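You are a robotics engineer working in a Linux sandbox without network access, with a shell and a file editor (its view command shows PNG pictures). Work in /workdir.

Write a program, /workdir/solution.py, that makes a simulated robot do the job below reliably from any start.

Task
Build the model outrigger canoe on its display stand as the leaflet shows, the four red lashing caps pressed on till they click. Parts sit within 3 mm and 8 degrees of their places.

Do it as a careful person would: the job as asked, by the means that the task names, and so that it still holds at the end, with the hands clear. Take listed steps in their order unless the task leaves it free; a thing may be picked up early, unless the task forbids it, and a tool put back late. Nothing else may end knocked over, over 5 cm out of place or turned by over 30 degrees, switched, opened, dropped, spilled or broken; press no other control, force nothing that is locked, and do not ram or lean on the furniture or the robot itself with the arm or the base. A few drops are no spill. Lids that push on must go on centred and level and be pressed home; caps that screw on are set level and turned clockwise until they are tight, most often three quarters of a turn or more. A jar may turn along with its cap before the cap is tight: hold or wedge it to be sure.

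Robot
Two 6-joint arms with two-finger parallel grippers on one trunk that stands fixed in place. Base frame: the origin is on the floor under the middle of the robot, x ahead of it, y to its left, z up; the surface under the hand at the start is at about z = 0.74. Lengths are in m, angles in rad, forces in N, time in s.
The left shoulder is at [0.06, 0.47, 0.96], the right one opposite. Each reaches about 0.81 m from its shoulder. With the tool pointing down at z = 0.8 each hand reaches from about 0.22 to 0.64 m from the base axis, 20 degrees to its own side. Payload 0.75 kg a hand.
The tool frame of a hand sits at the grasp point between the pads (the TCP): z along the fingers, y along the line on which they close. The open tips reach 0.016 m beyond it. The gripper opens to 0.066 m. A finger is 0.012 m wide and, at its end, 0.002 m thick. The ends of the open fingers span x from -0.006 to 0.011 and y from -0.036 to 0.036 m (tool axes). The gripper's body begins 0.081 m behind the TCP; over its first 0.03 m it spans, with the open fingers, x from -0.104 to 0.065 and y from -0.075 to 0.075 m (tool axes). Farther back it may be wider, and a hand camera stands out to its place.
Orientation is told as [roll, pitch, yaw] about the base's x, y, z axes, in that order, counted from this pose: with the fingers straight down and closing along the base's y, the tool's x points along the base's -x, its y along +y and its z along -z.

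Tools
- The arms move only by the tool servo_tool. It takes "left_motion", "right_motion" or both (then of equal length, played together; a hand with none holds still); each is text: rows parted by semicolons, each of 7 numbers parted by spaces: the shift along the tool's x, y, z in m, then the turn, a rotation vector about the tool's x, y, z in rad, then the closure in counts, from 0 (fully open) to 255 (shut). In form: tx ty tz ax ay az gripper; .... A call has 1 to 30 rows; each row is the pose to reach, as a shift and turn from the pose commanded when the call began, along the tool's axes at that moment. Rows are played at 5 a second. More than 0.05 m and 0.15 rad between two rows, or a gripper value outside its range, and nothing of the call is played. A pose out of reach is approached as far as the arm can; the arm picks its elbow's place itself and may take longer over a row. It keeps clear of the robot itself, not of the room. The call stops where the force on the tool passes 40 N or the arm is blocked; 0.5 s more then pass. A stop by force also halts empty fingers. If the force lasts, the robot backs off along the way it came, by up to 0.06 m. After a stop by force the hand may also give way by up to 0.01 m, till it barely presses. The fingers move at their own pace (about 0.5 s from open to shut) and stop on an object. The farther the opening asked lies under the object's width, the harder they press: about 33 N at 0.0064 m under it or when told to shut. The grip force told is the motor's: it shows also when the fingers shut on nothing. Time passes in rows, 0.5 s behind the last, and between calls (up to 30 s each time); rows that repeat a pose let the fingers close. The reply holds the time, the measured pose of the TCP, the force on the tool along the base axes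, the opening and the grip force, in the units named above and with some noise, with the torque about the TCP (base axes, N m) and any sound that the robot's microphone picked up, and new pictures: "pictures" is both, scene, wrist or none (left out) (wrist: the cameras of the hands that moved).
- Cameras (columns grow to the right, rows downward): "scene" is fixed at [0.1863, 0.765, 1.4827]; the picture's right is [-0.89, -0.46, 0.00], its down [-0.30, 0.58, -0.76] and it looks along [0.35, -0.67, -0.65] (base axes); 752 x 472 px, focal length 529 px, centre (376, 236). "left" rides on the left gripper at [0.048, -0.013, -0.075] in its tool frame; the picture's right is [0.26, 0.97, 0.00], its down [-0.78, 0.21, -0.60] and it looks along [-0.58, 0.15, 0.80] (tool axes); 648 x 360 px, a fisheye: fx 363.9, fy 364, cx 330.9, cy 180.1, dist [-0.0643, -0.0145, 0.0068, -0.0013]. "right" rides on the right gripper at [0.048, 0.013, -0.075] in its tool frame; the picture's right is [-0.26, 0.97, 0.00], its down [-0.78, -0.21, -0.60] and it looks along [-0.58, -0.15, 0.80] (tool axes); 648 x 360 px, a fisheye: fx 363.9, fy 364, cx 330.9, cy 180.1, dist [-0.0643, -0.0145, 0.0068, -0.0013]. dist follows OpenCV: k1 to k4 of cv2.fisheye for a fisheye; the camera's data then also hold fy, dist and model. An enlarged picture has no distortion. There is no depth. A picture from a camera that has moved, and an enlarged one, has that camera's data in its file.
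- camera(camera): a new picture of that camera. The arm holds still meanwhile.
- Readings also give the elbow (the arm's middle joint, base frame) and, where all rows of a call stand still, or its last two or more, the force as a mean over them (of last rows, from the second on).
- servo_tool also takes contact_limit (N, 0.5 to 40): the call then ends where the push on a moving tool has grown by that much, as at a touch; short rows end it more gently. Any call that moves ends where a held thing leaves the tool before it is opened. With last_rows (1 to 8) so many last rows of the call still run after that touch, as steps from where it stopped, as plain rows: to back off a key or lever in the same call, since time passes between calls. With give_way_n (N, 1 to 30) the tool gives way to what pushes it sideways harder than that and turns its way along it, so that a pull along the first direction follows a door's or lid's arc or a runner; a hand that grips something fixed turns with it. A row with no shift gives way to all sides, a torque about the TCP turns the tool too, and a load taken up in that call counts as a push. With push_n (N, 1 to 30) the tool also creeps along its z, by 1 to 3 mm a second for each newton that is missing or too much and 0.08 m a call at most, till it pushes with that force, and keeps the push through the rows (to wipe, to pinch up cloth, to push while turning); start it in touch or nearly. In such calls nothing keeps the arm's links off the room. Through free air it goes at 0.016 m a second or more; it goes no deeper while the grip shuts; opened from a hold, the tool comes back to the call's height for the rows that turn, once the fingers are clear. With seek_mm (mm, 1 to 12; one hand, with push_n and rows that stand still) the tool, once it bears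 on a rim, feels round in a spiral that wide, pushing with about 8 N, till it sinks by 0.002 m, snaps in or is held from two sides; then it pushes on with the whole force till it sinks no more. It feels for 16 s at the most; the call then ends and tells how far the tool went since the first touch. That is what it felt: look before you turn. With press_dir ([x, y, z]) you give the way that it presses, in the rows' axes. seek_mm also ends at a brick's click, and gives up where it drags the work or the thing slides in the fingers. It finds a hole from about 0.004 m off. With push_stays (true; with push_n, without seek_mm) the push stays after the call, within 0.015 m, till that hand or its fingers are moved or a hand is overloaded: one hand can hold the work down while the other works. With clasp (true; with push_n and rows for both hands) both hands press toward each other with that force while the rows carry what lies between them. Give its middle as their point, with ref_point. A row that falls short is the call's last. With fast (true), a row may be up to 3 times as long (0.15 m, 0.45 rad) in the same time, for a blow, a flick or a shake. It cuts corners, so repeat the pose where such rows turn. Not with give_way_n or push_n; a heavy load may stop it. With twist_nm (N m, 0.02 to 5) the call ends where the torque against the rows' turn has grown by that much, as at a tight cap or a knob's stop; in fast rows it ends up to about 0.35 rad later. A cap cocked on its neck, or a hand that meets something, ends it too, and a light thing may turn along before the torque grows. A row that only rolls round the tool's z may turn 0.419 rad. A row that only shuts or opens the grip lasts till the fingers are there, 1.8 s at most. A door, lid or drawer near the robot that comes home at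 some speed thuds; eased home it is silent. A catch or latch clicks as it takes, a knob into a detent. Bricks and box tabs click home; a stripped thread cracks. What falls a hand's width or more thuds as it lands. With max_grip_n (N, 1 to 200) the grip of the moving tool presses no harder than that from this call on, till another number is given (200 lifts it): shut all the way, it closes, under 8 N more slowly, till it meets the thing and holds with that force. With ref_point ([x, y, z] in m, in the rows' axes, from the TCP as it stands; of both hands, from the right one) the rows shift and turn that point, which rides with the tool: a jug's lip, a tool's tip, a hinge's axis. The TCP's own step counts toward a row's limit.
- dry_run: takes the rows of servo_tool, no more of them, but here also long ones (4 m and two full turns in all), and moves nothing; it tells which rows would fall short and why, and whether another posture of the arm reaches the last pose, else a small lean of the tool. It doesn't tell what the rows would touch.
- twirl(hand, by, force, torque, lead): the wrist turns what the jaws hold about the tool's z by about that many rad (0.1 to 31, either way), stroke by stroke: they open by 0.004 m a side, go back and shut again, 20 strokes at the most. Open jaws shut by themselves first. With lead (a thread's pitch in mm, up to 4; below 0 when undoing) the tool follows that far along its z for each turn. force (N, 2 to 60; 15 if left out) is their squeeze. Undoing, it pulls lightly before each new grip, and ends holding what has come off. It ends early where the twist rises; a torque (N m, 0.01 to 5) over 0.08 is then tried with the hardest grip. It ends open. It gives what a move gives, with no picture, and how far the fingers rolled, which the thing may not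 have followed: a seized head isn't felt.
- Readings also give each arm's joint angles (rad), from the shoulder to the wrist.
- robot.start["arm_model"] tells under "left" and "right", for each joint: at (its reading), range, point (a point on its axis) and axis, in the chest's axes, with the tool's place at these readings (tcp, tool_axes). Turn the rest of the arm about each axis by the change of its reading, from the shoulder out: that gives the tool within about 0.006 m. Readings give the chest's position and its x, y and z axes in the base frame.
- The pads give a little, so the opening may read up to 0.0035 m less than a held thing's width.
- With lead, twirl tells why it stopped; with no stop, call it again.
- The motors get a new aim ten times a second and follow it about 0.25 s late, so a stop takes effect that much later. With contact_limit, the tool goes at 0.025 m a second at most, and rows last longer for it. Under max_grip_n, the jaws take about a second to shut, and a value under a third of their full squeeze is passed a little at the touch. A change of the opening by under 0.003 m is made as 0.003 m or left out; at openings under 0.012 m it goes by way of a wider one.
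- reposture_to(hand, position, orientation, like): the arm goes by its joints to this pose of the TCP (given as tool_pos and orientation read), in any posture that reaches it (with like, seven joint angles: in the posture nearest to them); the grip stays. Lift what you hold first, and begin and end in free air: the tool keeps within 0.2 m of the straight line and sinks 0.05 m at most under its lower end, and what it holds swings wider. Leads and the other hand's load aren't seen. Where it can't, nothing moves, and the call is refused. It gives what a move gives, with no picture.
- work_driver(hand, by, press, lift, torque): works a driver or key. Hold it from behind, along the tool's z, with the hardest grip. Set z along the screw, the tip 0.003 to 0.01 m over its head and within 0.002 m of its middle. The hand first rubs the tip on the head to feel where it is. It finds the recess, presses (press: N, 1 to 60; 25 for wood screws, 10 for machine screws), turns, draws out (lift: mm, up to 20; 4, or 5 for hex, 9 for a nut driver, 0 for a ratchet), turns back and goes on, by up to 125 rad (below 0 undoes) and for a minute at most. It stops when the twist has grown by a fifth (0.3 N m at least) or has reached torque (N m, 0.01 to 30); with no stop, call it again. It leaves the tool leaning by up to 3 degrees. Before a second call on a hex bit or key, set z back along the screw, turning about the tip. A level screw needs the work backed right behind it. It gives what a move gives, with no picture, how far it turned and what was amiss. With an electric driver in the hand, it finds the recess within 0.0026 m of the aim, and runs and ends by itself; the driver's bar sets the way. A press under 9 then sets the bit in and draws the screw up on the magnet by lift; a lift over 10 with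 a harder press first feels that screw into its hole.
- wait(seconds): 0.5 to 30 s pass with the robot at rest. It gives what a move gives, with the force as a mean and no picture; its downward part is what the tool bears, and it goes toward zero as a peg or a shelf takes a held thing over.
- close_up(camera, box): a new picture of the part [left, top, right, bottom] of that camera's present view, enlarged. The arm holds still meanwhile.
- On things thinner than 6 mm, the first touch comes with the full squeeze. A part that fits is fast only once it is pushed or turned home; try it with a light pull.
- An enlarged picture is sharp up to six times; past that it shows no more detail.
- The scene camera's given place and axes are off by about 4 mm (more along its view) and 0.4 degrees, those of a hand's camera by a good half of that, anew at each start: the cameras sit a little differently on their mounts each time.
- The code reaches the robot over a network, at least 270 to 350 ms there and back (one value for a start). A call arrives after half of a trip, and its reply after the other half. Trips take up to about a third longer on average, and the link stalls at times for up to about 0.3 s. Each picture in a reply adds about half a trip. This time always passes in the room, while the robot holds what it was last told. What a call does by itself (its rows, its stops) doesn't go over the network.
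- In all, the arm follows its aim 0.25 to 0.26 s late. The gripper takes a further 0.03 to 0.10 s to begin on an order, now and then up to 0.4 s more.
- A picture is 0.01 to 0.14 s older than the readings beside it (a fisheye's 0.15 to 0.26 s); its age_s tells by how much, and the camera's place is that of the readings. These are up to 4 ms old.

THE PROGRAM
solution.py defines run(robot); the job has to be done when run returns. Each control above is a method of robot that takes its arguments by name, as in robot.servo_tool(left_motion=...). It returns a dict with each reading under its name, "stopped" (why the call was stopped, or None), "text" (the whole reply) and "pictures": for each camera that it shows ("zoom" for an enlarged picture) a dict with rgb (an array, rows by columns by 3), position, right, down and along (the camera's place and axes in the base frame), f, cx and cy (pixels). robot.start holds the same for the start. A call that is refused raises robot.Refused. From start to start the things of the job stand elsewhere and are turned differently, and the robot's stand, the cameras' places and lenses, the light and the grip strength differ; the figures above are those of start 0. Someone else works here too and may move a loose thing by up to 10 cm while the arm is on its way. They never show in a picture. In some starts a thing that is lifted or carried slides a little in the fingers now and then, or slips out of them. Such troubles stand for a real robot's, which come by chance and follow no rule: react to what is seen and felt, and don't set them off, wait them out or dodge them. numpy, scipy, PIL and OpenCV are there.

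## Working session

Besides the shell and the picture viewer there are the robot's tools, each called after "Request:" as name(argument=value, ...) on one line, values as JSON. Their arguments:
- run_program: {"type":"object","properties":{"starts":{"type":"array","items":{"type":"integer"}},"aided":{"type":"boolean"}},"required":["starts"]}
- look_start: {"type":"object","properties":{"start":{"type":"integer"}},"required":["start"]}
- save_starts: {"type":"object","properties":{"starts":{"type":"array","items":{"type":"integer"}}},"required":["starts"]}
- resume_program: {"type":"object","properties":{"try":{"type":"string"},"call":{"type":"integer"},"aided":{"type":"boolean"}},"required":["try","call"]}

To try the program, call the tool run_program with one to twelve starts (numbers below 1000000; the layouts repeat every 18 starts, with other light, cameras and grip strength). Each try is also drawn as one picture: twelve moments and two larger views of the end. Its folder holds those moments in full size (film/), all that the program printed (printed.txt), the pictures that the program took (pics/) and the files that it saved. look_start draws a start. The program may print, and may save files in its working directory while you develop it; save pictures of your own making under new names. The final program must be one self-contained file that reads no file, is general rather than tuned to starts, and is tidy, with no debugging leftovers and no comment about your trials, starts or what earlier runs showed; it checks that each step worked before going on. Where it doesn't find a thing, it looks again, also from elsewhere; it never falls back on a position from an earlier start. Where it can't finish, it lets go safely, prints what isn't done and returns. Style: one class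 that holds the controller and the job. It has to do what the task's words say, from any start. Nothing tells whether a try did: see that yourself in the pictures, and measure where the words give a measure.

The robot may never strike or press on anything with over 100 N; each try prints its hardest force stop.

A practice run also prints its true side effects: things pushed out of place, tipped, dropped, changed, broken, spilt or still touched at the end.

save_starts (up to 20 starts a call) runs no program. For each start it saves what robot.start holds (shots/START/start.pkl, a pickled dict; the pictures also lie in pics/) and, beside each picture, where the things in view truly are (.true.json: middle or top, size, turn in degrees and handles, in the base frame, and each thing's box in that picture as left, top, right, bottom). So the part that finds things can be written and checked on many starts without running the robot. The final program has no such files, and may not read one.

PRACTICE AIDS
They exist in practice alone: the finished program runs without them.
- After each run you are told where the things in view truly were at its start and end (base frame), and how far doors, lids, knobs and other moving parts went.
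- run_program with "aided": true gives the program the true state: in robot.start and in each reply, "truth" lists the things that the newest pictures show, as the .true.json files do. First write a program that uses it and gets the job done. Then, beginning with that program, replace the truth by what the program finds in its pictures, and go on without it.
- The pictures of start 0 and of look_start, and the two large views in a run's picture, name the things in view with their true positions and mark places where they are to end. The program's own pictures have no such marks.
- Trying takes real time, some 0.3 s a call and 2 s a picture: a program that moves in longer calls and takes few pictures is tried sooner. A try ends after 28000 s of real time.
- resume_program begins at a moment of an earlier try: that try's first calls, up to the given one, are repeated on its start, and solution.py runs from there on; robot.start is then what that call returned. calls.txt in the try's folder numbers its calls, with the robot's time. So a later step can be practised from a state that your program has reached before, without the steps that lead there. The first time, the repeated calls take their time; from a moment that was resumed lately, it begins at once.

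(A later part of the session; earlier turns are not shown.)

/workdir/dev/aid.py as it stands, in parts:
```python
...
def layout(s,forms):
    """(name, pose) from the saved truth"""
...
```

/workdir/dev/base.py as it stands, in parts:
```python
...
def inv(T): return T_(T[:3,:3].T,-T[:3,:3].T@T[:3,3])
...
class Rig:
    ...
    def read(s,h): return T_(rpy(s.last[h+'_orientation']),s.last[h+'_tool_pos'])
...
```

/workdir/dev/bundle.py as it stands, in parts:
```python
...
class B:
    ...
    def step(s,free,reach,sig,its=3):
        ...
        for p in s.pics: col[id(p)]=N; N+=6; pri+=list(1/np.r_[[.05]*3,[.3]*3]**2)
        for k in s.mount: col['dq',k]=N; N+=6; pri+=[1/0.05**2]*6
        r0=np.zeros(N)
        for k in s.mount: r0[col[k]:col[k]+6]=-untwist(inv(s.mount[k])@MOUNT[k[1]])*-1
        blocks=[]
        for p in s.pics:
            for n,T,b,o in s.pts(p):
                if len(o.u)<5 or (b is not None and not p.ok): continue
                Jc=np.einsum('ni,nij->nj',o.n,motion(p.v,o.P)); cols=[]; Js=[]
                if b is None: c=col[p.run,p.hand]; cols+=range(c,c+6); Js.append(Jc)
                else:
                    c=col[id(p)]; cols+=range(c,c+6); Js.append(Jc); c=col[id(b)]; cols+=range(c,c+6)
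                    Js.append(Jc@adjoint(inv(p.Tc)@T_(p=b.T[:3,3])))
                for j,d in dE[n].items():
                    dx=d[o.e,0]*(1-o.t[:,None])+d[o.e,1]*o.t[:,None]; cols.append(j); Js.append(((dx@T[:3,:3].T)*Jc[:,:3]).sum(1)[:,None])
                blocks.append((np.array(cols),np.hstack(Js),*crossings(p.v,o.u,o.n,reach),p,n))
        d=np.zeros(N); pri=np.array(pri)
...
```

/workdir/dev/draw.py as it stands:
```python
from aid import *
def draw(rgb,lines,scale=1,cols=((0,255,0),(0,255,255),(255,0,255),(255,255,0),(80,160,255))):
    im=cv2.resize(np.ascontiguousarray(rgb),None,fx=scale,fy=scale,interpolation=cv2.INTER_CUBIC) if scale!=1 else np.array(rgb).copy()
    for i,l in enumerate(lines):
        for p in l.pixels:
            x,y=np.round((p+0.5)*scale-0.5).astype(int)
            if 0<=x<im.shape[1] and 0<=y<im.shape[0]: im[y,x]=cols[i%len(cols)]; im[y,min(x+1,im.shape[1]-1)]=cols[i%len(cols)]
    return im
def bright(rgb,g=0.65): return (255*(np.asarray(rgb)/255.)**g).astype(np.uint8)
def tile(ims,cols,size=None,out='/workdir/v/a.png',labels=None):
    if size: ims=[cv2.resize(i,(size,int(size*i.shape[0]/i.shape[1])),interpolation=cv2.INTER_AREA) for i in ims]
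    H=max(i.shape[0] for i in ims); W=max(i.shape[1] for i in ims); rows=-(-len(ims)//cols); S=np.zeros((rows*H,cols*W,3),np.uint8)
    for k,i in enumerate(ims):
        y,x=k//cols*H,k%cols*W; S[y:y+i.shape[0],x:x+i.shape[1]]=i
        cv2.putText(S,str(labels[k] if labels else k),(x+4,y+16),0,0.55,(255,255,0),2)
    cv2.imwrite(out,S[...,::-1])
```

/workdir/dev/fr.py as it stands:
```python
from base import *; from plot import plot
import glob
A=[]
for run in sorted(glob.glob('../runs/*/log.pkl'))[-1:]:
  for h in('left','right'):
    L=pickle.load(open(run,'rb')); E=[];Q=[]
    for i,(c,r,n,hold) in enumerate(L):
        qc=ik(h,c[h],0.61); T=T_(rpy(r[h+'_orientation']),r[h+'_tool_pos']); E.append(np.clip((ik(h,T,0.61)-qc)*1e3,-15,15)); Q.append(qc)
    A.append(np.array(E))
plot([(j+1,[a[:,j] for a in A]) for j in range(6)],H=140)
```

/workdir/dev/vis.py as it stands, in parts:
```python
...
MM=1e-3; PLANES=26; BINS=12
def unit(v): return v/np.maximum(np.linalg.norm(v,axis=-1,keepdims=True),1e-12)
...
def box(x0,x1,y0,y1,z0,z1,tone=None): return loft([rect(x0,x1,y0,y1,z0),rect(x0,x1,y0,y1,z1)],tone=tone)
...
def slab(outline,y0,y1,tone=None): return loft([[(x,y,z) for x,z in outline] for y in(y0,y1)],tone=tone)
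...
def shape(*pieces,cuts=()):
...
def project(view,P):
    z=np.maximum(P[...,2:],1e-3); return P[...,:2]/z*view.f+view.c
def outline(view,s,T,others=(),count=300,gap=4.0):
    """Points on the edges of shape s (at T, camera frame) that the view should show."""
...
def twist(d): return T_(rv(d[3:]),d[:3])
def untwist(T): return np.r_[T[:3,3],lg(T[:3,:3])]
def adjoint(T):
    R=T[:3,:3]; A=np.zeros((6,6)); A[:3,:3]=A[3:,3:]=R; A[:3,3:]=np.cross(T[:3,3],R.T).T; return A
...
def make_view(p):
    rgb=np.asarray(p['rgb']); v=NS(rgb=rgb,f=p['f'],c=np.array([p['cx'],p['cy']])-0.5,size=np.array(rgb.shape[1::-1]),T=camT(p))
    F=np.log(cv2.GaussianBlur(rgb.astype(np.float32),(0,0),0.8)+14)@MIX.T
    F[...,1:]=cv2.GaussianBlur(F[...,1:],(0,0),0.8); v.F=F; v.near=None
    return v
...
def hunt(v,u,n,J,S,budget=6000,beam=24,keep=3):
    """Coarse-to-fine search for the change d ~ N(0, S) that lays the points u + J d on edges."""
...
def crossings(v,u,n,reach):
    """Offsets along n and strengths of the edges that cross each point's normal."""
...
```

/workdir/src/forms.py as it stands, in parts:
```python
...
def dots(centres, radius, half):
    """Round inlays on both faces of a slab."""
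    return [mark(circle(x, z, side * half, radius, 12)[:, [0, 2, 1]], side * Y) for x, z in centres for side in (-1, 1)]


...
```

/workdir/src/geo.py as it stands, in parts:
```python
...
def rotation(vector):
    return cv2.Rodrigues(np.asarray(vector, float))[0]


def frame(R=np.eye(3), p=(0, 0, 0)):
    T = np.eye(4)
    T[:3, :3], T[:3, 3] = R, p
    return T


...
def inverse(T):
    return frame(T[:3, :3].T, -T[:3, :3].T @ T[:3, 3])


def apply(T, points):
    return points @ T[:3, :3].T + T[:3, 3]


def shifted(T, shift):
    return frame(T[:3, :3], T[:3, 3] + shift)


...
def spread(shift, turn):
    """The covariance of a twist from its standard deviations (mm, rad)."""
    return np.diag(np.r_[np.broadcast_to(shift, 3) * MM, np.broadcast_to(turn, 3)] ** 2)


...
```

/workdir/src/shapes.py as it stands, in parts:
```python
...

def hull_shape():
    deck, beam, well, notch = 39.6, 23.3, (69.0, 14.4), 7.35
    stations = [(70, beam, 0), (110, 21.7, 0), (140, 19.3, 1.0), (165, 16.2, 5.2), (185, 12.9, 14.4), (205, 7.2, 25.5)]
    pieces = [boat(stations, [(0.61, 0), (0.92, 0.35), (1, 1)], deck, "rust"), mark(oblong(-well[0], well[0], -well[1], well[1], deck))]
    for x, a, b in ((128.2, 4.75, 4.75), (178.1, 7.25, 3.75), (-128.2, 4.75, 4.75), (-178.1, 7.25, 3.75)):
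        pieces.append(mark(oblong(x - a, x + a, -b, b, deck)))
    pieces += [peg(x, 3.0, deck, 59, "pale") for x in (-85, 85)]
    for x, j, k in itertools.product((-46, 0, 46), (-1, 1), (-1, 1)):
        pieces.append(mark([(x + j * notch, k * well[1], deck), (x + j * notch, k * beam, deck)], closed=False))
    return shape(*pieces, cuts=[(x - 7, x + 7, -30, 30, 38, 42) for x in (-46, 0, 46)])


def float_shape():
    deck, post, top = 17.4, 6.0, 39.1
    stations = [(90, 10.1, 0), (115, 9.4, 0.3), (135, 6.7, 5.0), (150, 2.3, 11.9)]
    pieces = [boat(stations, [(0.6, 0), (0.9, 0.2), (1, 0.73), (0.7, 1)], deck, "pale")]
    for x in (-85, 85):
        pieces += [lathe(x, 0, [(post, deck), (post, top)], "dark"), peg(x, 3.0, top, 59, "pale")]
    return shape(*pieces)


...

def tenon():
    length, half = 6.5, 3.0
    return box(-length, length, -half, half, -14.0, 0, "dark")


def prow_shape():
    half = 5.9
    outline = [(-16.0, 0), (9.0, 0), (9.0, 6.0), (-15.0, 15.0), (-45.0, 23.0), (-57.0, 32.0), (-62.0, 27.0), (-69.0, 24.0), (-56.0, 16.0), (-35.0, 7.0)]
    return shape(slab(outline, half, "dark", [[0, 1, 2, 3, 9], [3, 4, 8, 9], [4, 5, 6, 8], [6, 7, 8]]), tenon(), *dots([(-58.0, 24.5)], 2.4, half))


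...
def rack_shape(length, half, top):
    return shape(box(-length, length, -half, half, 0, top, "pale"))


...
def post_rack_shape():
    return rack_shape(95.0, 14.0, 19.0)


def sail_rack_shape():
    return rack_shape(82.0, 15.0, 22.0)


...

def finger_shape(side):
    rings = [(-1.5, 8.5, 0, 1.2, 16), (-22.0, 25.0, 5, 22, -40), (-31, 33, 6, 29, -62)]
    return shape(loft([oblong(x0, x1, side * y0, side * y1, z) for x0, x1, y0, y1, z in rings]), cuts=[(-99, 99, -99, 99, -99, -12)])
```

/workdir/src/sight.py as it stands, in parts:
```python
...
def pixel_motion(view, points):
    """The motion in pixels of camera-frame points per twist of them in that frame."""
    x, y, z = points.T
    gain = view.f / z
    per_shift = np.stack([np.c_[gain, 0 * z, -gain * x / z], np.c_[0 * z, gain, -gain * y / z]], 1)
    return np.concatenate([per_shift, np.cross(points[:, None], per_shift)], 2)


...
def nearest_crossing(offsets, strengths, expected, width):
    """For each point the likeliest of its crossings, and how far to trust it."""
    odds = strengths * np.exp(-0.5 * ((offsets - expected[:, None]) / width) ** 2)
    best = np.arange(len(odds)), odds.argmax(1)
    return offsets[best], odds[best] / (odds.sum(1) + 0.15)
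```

View /workdir/v/a.png

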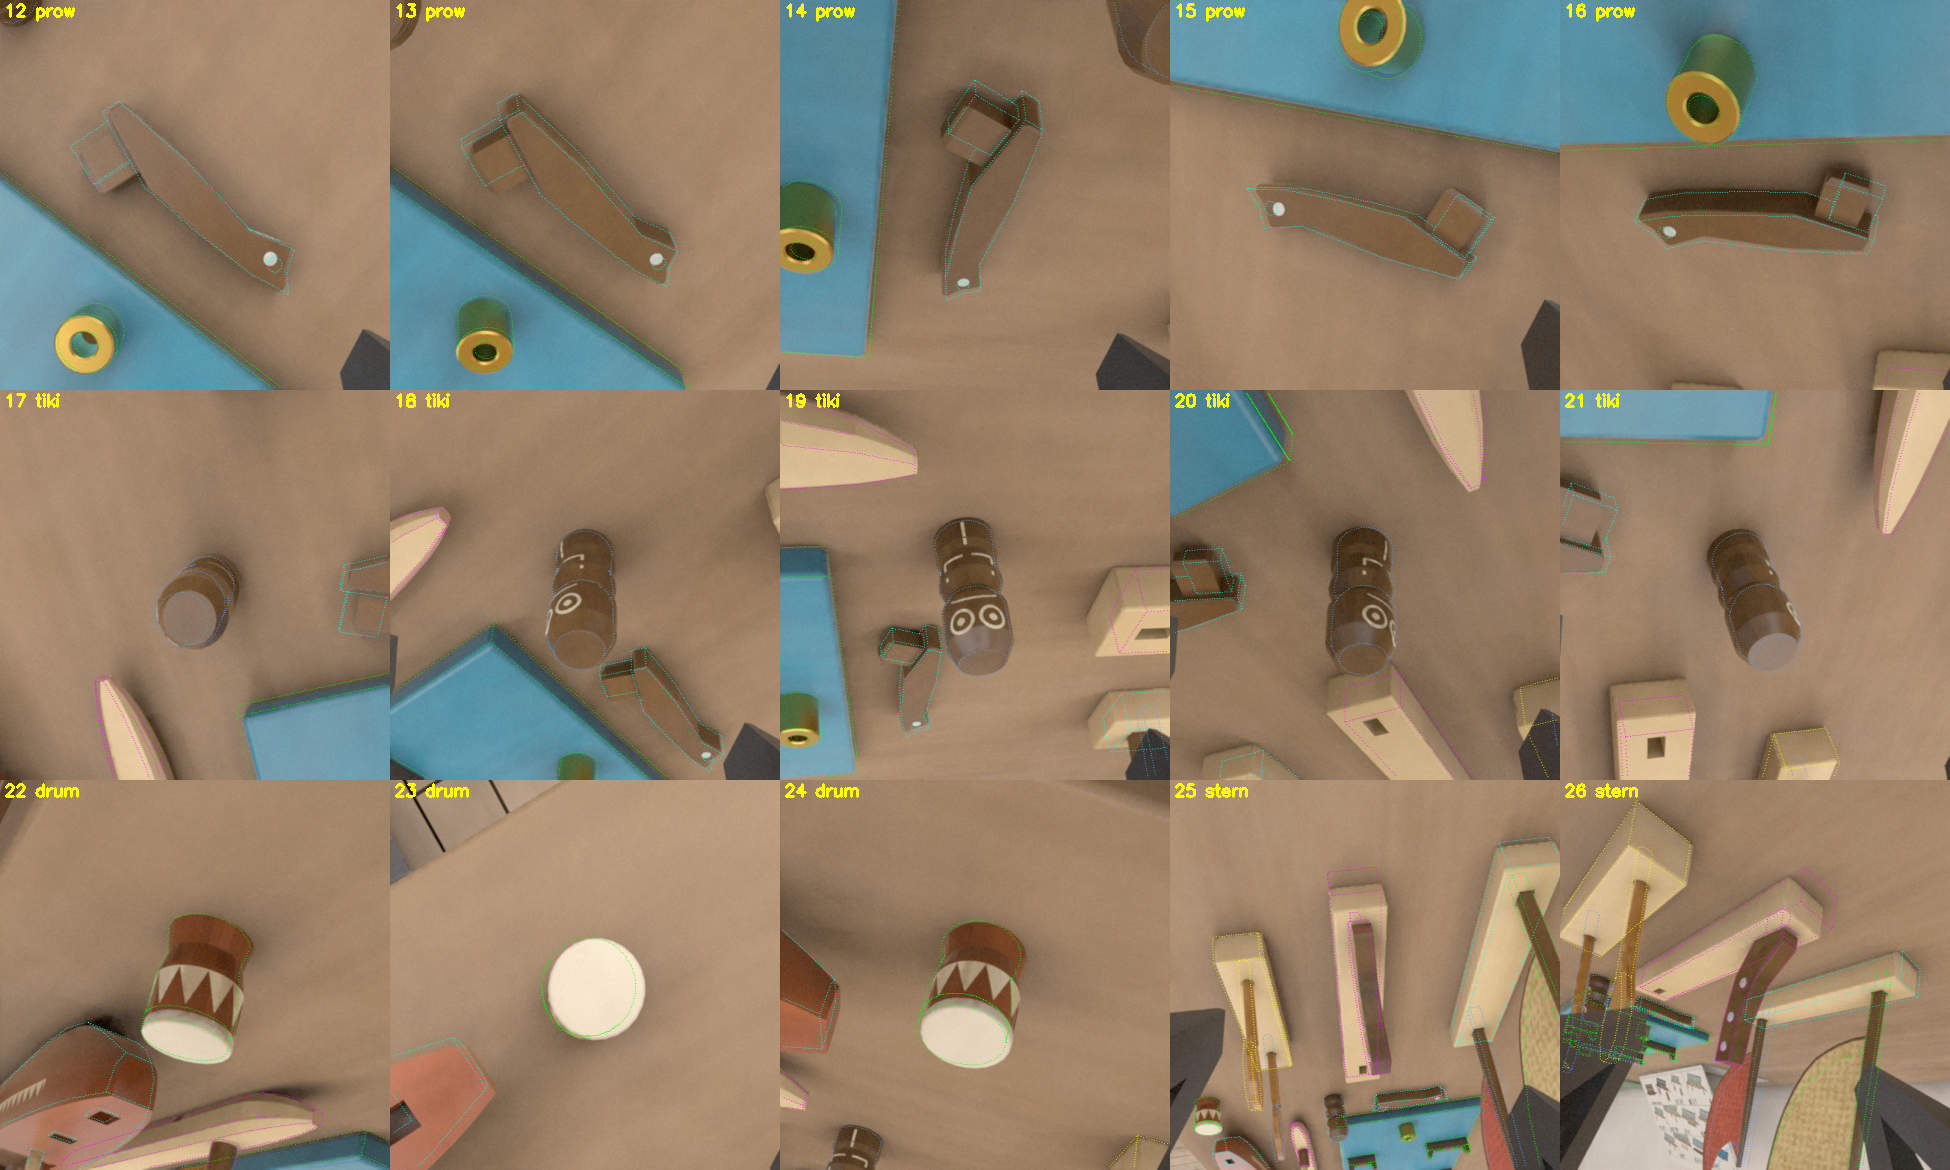

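View /workdir/v/b.png

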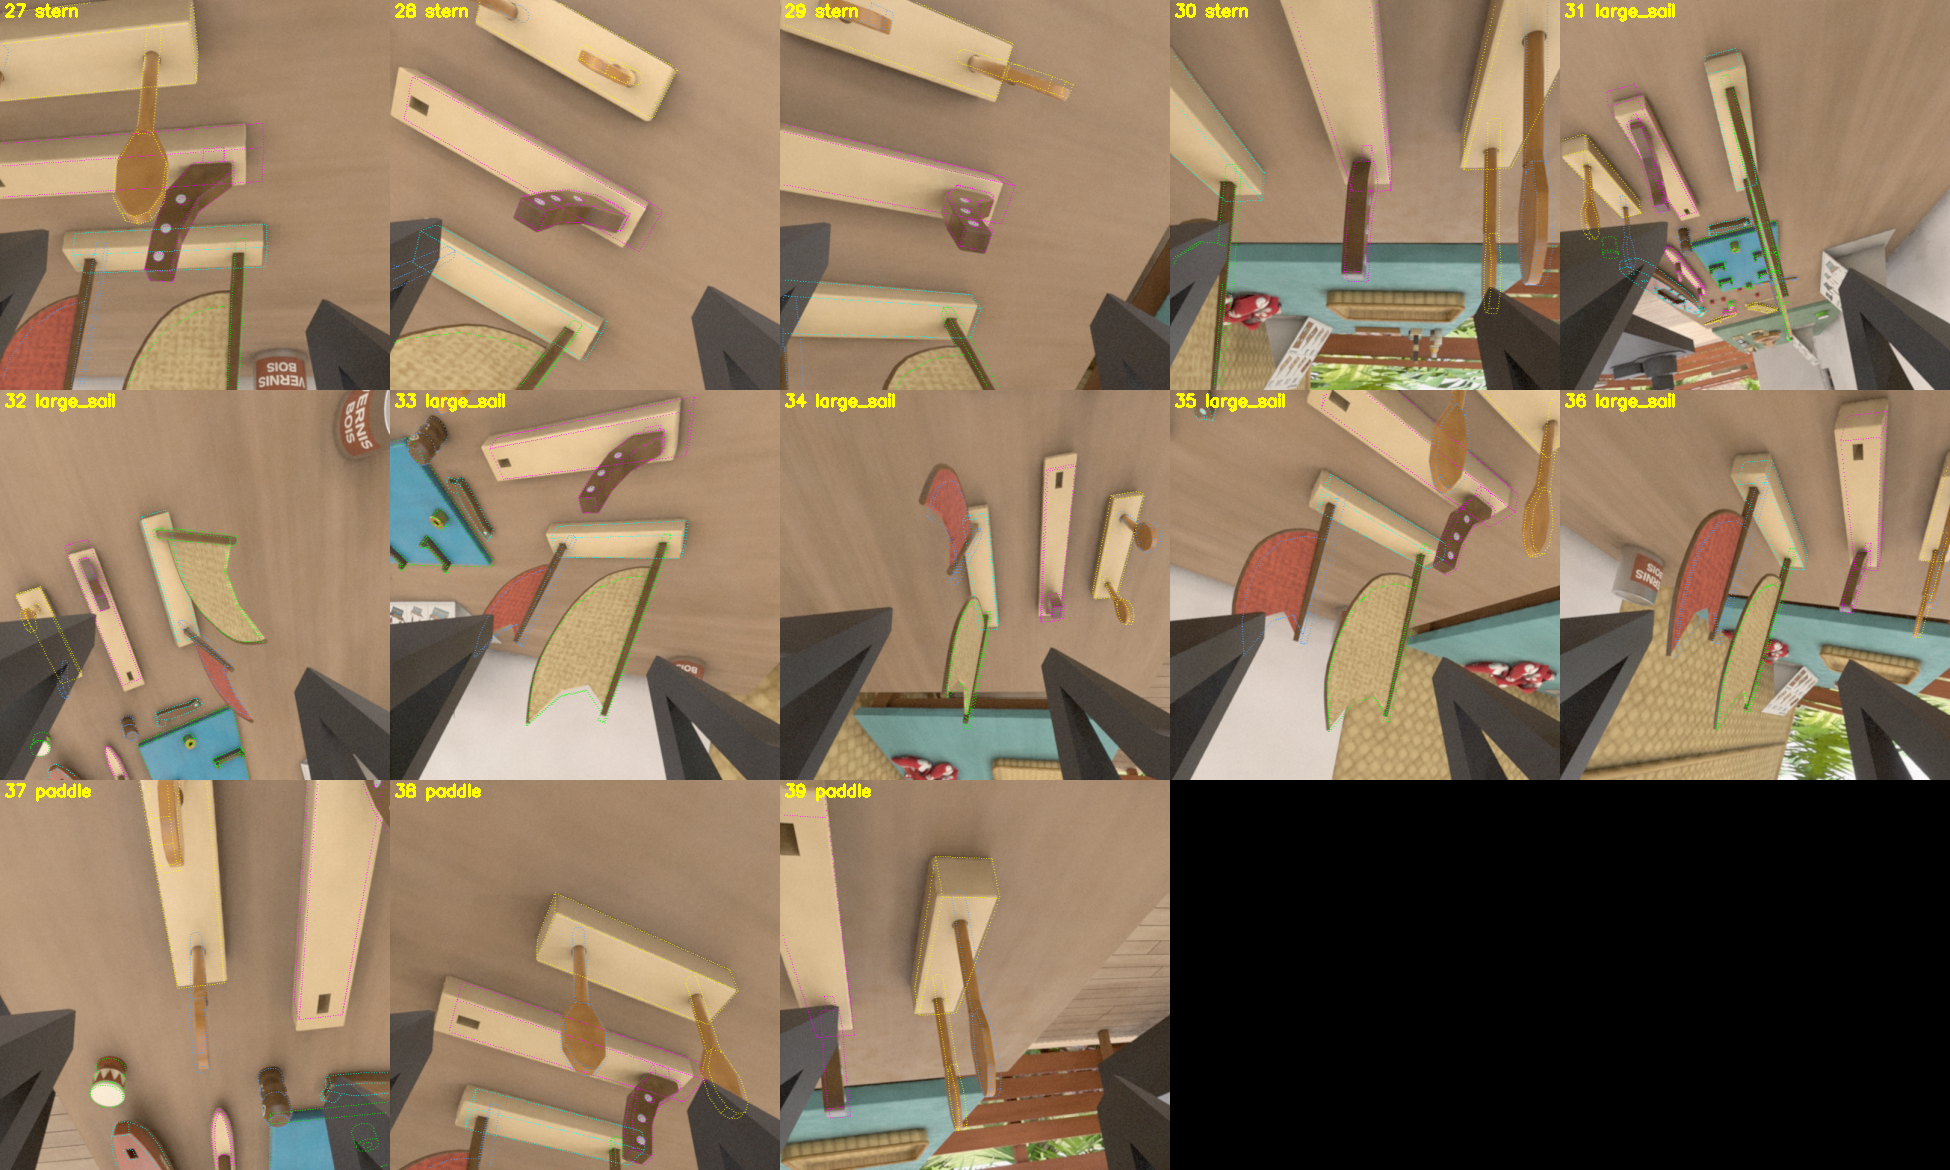

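View /workdir/v/c.png

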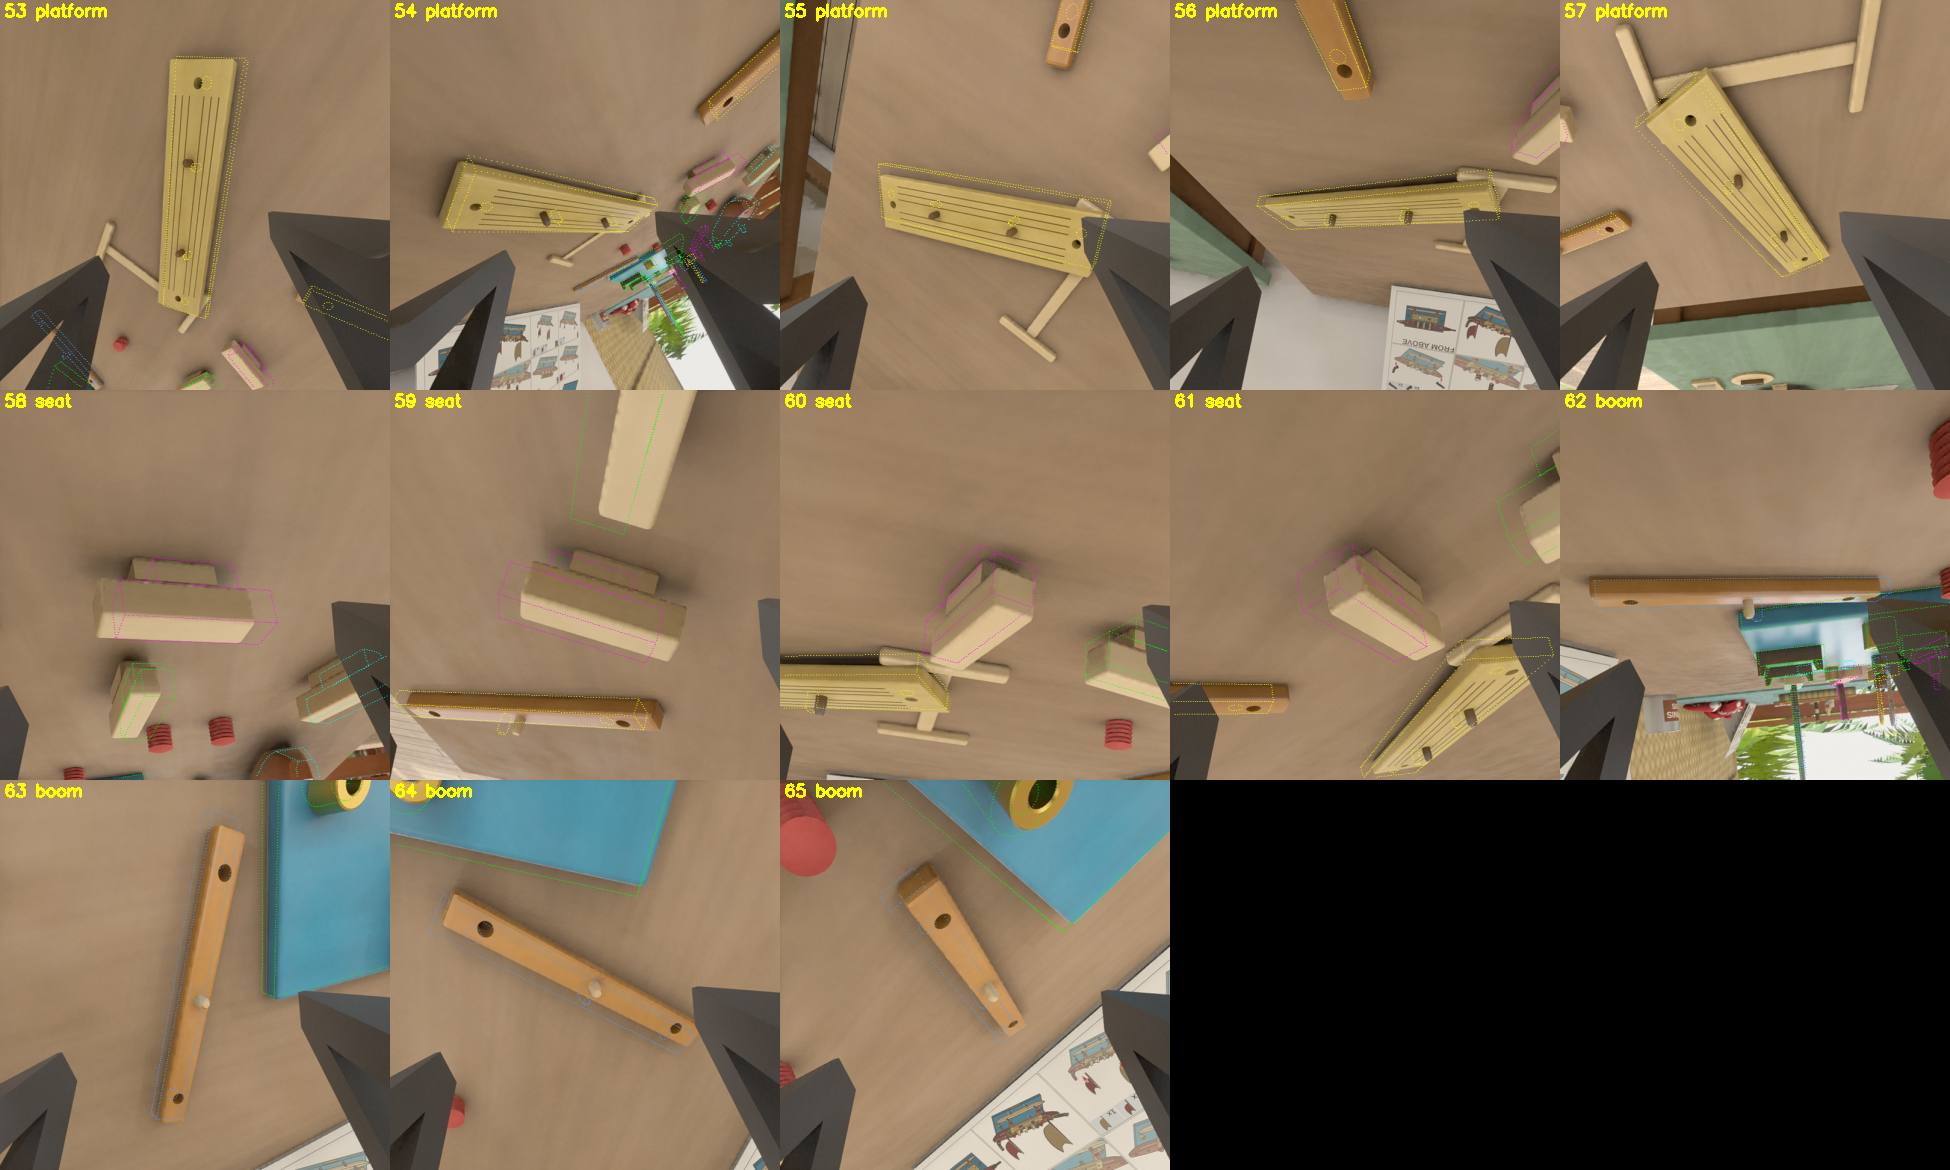

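```bash
cd /workdir/dev && mkdir -p old && mv base.py bundle.py bundle.pkl errfit.py fr.py logsheet.py models.py params.json t[2-8].py vis.py old/ 2>/dev/null; cat > param.py <<'EOF'
"""shapes.py with its float literals as free parameters"""
from draw import *
import ast,forms as FM
SRC='/workdir/src/shapes.py'
class Model:
    def __init__(s):
        s.text=open(SRC).read(); tree=ast.parse(s.text); s.lits=[]
        class V(ast.NodeTransformer):
            def visit_FunctionDef(v,n): v.fn=n.name; return v.generic_visit(n)
            def visit_Constant(v,n):
                if isinstance(n.value,float):
                    s.lits.append((v.fn,n.lineno,n.col_offset,n.end_col_offset,n.value))
                    return ast.copy_location(ast.parse('P[%d]'%(len(s.lits)-1),mode='eval').body,n)
                return n
        V.fn=''; s.code=compile(ast.fix_missing_locations(V().visit(tree)),'s','exec')
        s.P=np.array([l[4] for l in s.lits]); s.P0=s.P.copy(); s.ns={'P':s.P}; exec(s.code,s.ns)
        s.sd=np.array([0.03 if l[0] in('hull_shape','float_shape') and 0<l[4]<1 and round(l[4],1)!=l[4] else 1.5 for l in s.lits]); s.dep={}
    def make(s,n):
        return s.ns['finger_shape'](int(n[6:])) if n.startswith('finger') else s.ns[n+'_shape']()
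    def build(s,n):
        f=s.make(n); s.ns['shape']=lambda *p,cuts=():np.concatenate([x.edges for x in p]); f.D={}
        for i in s.dep.get(n,range(len(s.P))):
            s.P[i]+=1e-3; D=(s.make(n)[:,:2]-f.edges[:,:2])/1e-3; s.P[i]-=1e-3
            if np.abs(D).max()>1e-7: f.D[i]=D
        s.dep[n]=list(f.D); s.ns['shape']=FM.shape; return f
    def write(s):
        L=s.text.split('\n')
        for (fn,ln,a,b,v),p,sd in sorted(zip(s.lits,s.P,s.sd),key=lambda x:(-x[0][1],-x[0][2])):
            L[ln-1]=L[ln-1][:a]+(('%.2f' if sd<0.1 else '%.1f')%p)+L[ln-1][b:]
        open(SRC,'w').write('\n'.join(L).replace('--',''))
def ray(e,px,z):
    v=make_view(e['pic']); d=e['Tc'][:3,:3]@np.r_[(np.array(px)-v.centre)/v.f,1]; o=e['Tc'][:3,3]; return o+d*(z-o[2])/d[2]
def lines_of(M,F,things,e,count=260):
    v=e['view']; back=inverse(e['Tc']); items=[(t,F[t.kind],back@t.T) for t in things if t.set==e['set']]
    fing=[(F['finger%d'%k],inverse(e['mount'])@frame(p=Y*k*e['w']/2),3*MM) for k in(-1,1)]; out=[]
    for t,f,T in items:
        c=apply(T,f.centre)
        if c[2]<0.02 or norm(c)>0.3+3*f.radius or (np.abs(project(v,c)-324)>324+1.2*v.f*f.radius/c[2]).any(): continue
        near=[(g,W,0) for u,g,W in items if u is not t and norm(np.cross(apply(W,g.centre),unit(c)))<g.radius+1.5*f.radius]
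        l=outline(v,f,T,near+fing,count)
        if len(l.points)>5: l.T=T; l.t=t; out.append(l)
    return out
def bundle(M,things,L,sched,free=None):
    n=len(M.P)+6*len(things)+6*len(L)
    for i,t in enumerate(things): t.at=len(M.P)+6*i
    for reach,width,fp in sched:
        F={k:M.build(k) for k in {t.kind for t in things}|{'finger1','finger-1'}}; H=np.zeros((n,n)); g=np.zeros(n); sc=[]
        sd=M.sd*fp*np.array([1 if free is None or any(l[0].startswith(k) for k in free) else 1e-4 for l in M.lits])+1e-6
        k=np.arange(len(M.P)); H[k,k]=1/sd**2; g[k]=(M.P0-M.P)/sd**2*0.3
        for t in things:
            I=np.linalg.inv(t.S); b=slice(t.at,t.at+6); H[b,b]+=I; g[b]+=I@untwist(inverse(t.T)@t.T0)
        for j,e in enumerate(L):
            c=len(M.P)+6*len(things)+6*j; b=slice(c,c+6); I=np.linalg.inv(spread(5,0.015)); H[b,b]+=I; g[b]+=I@untwist(inverse(e['Tc'])@e['Tc0']); v=e['view']; e['H']=np.zeros((6,6)); s=[]
            for l in lines_of(M,F,things,e):
                rows=np.einsum('ni,nij->nj',l.normals,pixel_motion(v,l.points)); f=F[l.t.kind]
                off,tr=nearest_crossing(*crossings(v,l.pixels,l.normals,reach),np.zeros(len(rows)),width); s.append(tr)
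                loc=rows[:,:3]@l.T[:3,:3]; ids=list(f.D)
                Jp=np.array([((f.D[i][l.edge,0]*(1-l.share[:,None])+f.D[i][l.edge,1]*l.share[:,None])*loc).sum(1) for i in ids]).reshape(len(ids),len(rows)).T
                J=np.c_[Jp,rows@adjoint(l.T),-rows]; idx=np.r_[ids,l.t.at+np.arange(6),c+np.arange(6)].astype(int)
                w=tr/(4+4*(0.25*MM*v.f/l.points[:,2])**2); H[np.ix_(idx,idx)]+=(J.T*w)@J; g[idx]+=(J.T*w)@off; e['H']+=(rows.T*w)@rows
            e['score']=np.concatenate(s).mean() if s else 0; sc.append(e['score'])
        d=np.linalg.solve(H,g); M.P+=d[:len(M.P)]
        for t in things: t.T=t.T@twist(d[t.at:t.at+6])
        for j,e in enumerate(L): c=len(M.P)+6*len(things)+6*j; e['Tc']=e['Tc']@twist(d[c:c+6])
        print(reach,width,'score %.3f min %.2f'%(np.mean(sc),np.min(sc)))
    M.C=np.linalg.inv(H); return F
def coarse(M,F,things,e,kinds=None,S=spread(4,0.01)):
    ls=[l for l in lines_of(M,F,things,e,120) if kinds is None or l.t.kind in kinds]
    if not ls: return
    P=np.concatenate([l.points for l in ls]); d=hunt(e['view'],np.concatenate([l.pixels for l in ls]),np.concatenate([l.normals for l in ls]),-pixel_motion(e['view'],P),S); e['Tc']=e['Tc']@twist(d)
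def show(M,things,L,ids,cols,size,out='/workdir/v/a.png',crop=None):
    F={k:M.make(k) for k in {t.kind for t in things}|{'finger1','finger-1'}}
    ims=[draw(bright(L[i]['view'].rgb),lines_of(M,F,things,L[i],900)) for i in ids]
    if crop: ims=[im[crop:-crop,crop:-crop] for im in ims]
    tile(ims,cols,size,out,ids)
def save(things,L,name='/workdir/dev/b.pkl'): pickle.dump((things,[{k:v for k,v in e.items() if k!='view'} for e in L]),open(name,'wb'))
def load(name='/workdir/dev/b.pkl'):
    things,L=pickle.load(open(name,'rb'))
    for e in L: e['view']=make_view(e['pic'])
    return things,L
EOF
cd /workdir && python - <<'EOF'
import re
s=open('src/shapes.py').read()
s=s.replace('''def tenon():
    length, half = 6.5, 3.0
    return box(-length, length, -half, half, -14.0, 0, "dark")''','''def tenon():
    length, half = 6.8, 3.3
    return box(-length, length, -half, half, -14.0, 0, "dark")''')
s=s.replace('''    outline = [(-16.0, 0), (9.0, 0), (9.0, 6.0), (-15.0, 15.0), (-45.0, 23.0), (-57.0, 32.0), (-62.0, 27.0), (-69.0, 24.0), (-56.0, 16.0), (-35.0, 7.0)]
    return shape(slab(outline, half, "dark", [[0, 1, 2, 3, 9], [3, 4, 8, 9], [4, 5, 6, 8], [6, 7, 8]]), tenon(), *dots([(-58.0, 24.5)], 2.4, half))''',
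'''    outline = [(-12.0, 0), (12.0, 0), (12.0, 6.0), (-12.0, 15.0), (-42.0, 23.0), (-54.0, 32.0), (-59.0, 27.0), (-66.0, 24.0), (-53.0, 16.0), (-32.0, 7.0)]
    return shape(slab(outline, half, "dark", [[0, 1, 2, 3, 9], [3, 4, 8, 9], [4, 5, 6, 8], [6, 7, 8]]), tenon(), *dots([(-53.5, 24.5)], 2.4, half))''')
s=s.replace("rack_shape(95.0, 14.0, 19.0)","rack_shape(93.0, 15.0, 22.0)").replace("rack_shape(82.0, 15.0, 22.0)","rack_shape(80.0, 14.0, 25.0)")
open('src/shapes.py','w').write(s)
EOF
cd dev && cat > t1.py <<'EOF'
from param import *
M=Model(); L=pickle.load(open('/workdir/runs/012_start4/log.pkl','rb'))
for e in L: e['view']=make_view(e['pic']); e['set']=4; e['Tc0']=e['Tc']
things=[]
def add(n,T,S): things.append(Record(kind=n,T=T,T0=T,S=S,set=4))
flat=spread([1.5,1.5,0.05],[1e-4,1e-4,.015])
for n,T in layout(4,M.make):
    if n=='post_rack': T=shifted(T,-Y*0.006)
    if n=='small_sail': T=shifted(T,-Y*0.005)
    S=spread(3,0.03) if n in('stern','large_sail','small_sail','platform') else spread([3,0.3,3],[0.01,0.05,0.01]) if n=='prow' else spread([8,8,.05],[1e-4,1e-4,.01]) if 'rack' in n else spread([1,1,2],0.02) if n=='paddle' else spread([.5,.5,.05],[1e-4,1e-4,.005]) if n=='stand' else flat
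    add(n,T,S)
F={k:M.make(k) for k in {t.kind for t in things}|{'finger1','finger-1'}}
for e in L:
    if e['sc'] is None: coarse(M,F,things,e)
bundle(M,things,L,[(12,6,0),(9,4,0),(6,3,0)])
k=648/390
a,b=ray(L[57],(95*k,88*k),0.745),ray(L[57],(300*k,52*k),0.745); print(a,b,norm(a-b))
add('rail',frame(rotation(Z*(math.atan2(*(b-a)[1::-1])+np.pi/2)),[*((a+b)/2)[:2],TABLE]),spread([8,8,.05],[1e-4,1e-4,.1]))
caps=[]
for e in L:
    im=e['view'].rgb.astype(float); m=((im[...,0]>2.0*im[...,1])&(im[...,2]>0.85*im[...,1])&(im[...,0]>90)).astype(np.uint8)
    n,lab,st,c=cv2.connectedComponentsWithStats(cv2.morphologyEx(m,cv2.MORPH_CLOSE,np.ones((5,5))))
    for i in range(1,n):
        p=ray(e,c[i],0.748)
        if st[i,4]>150 and p[1]<0 and p[1]>-0.4 and 0.3<p[0]<0.7: caps.append(p)
caps=np.array(caps)
for _ in range(4):
    D=norm(caps[:,None]-caps,axis=2)<0.008; i=D.sum(1).argmax(); p=np.median(caps[D[i]],0); print(p,D[i].sum()); caps=caps[norm(caps-p,axis=1)>0.02]
    add('cap',frame(p=[*p[:2],TABLE]),spread([4,4,.05],1e-4))
bundle(M,things,L,[(12,6,.5),(9,4,1),(9,4,1),(6,3,1),(5,2,1),(5,2,1)])
save(things,L); M.write(); show(M,things,L,[12,13,14,16,19,24,27,28,33,35,38,39,53,57,58,60,61,63],6,330)
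EOF
cp ../src/shapes.py shapes0.py; time python t1.py
```

```text
12 6 score 0.615 min 0.42
9 4 score 0.676 min 0.46
6 3 score 0.706 min 0.47
[ 0.481 -0.341  0.745] [ 0.594 -0.342  0.745] 0.11224779228195507
[ 0.477 -0.126  0.748] 10
[ 0.412 -0.193  0.748] 3
[ 0.375 -0.19   0.748] 1
[ 0.527 -0.237  0.748] 1
12 6 score 0.631 min 0.43
9 4 score 0.691 min 0.45
9 4 score 0.694 min 0.47
6 3 score 0.728 min 0.49
5 2 score 0.752 min 0.49
5 2 score 0.754 min 0.49
real	0m25.771s
user	0m24.849s
sys	0m1.426s
```

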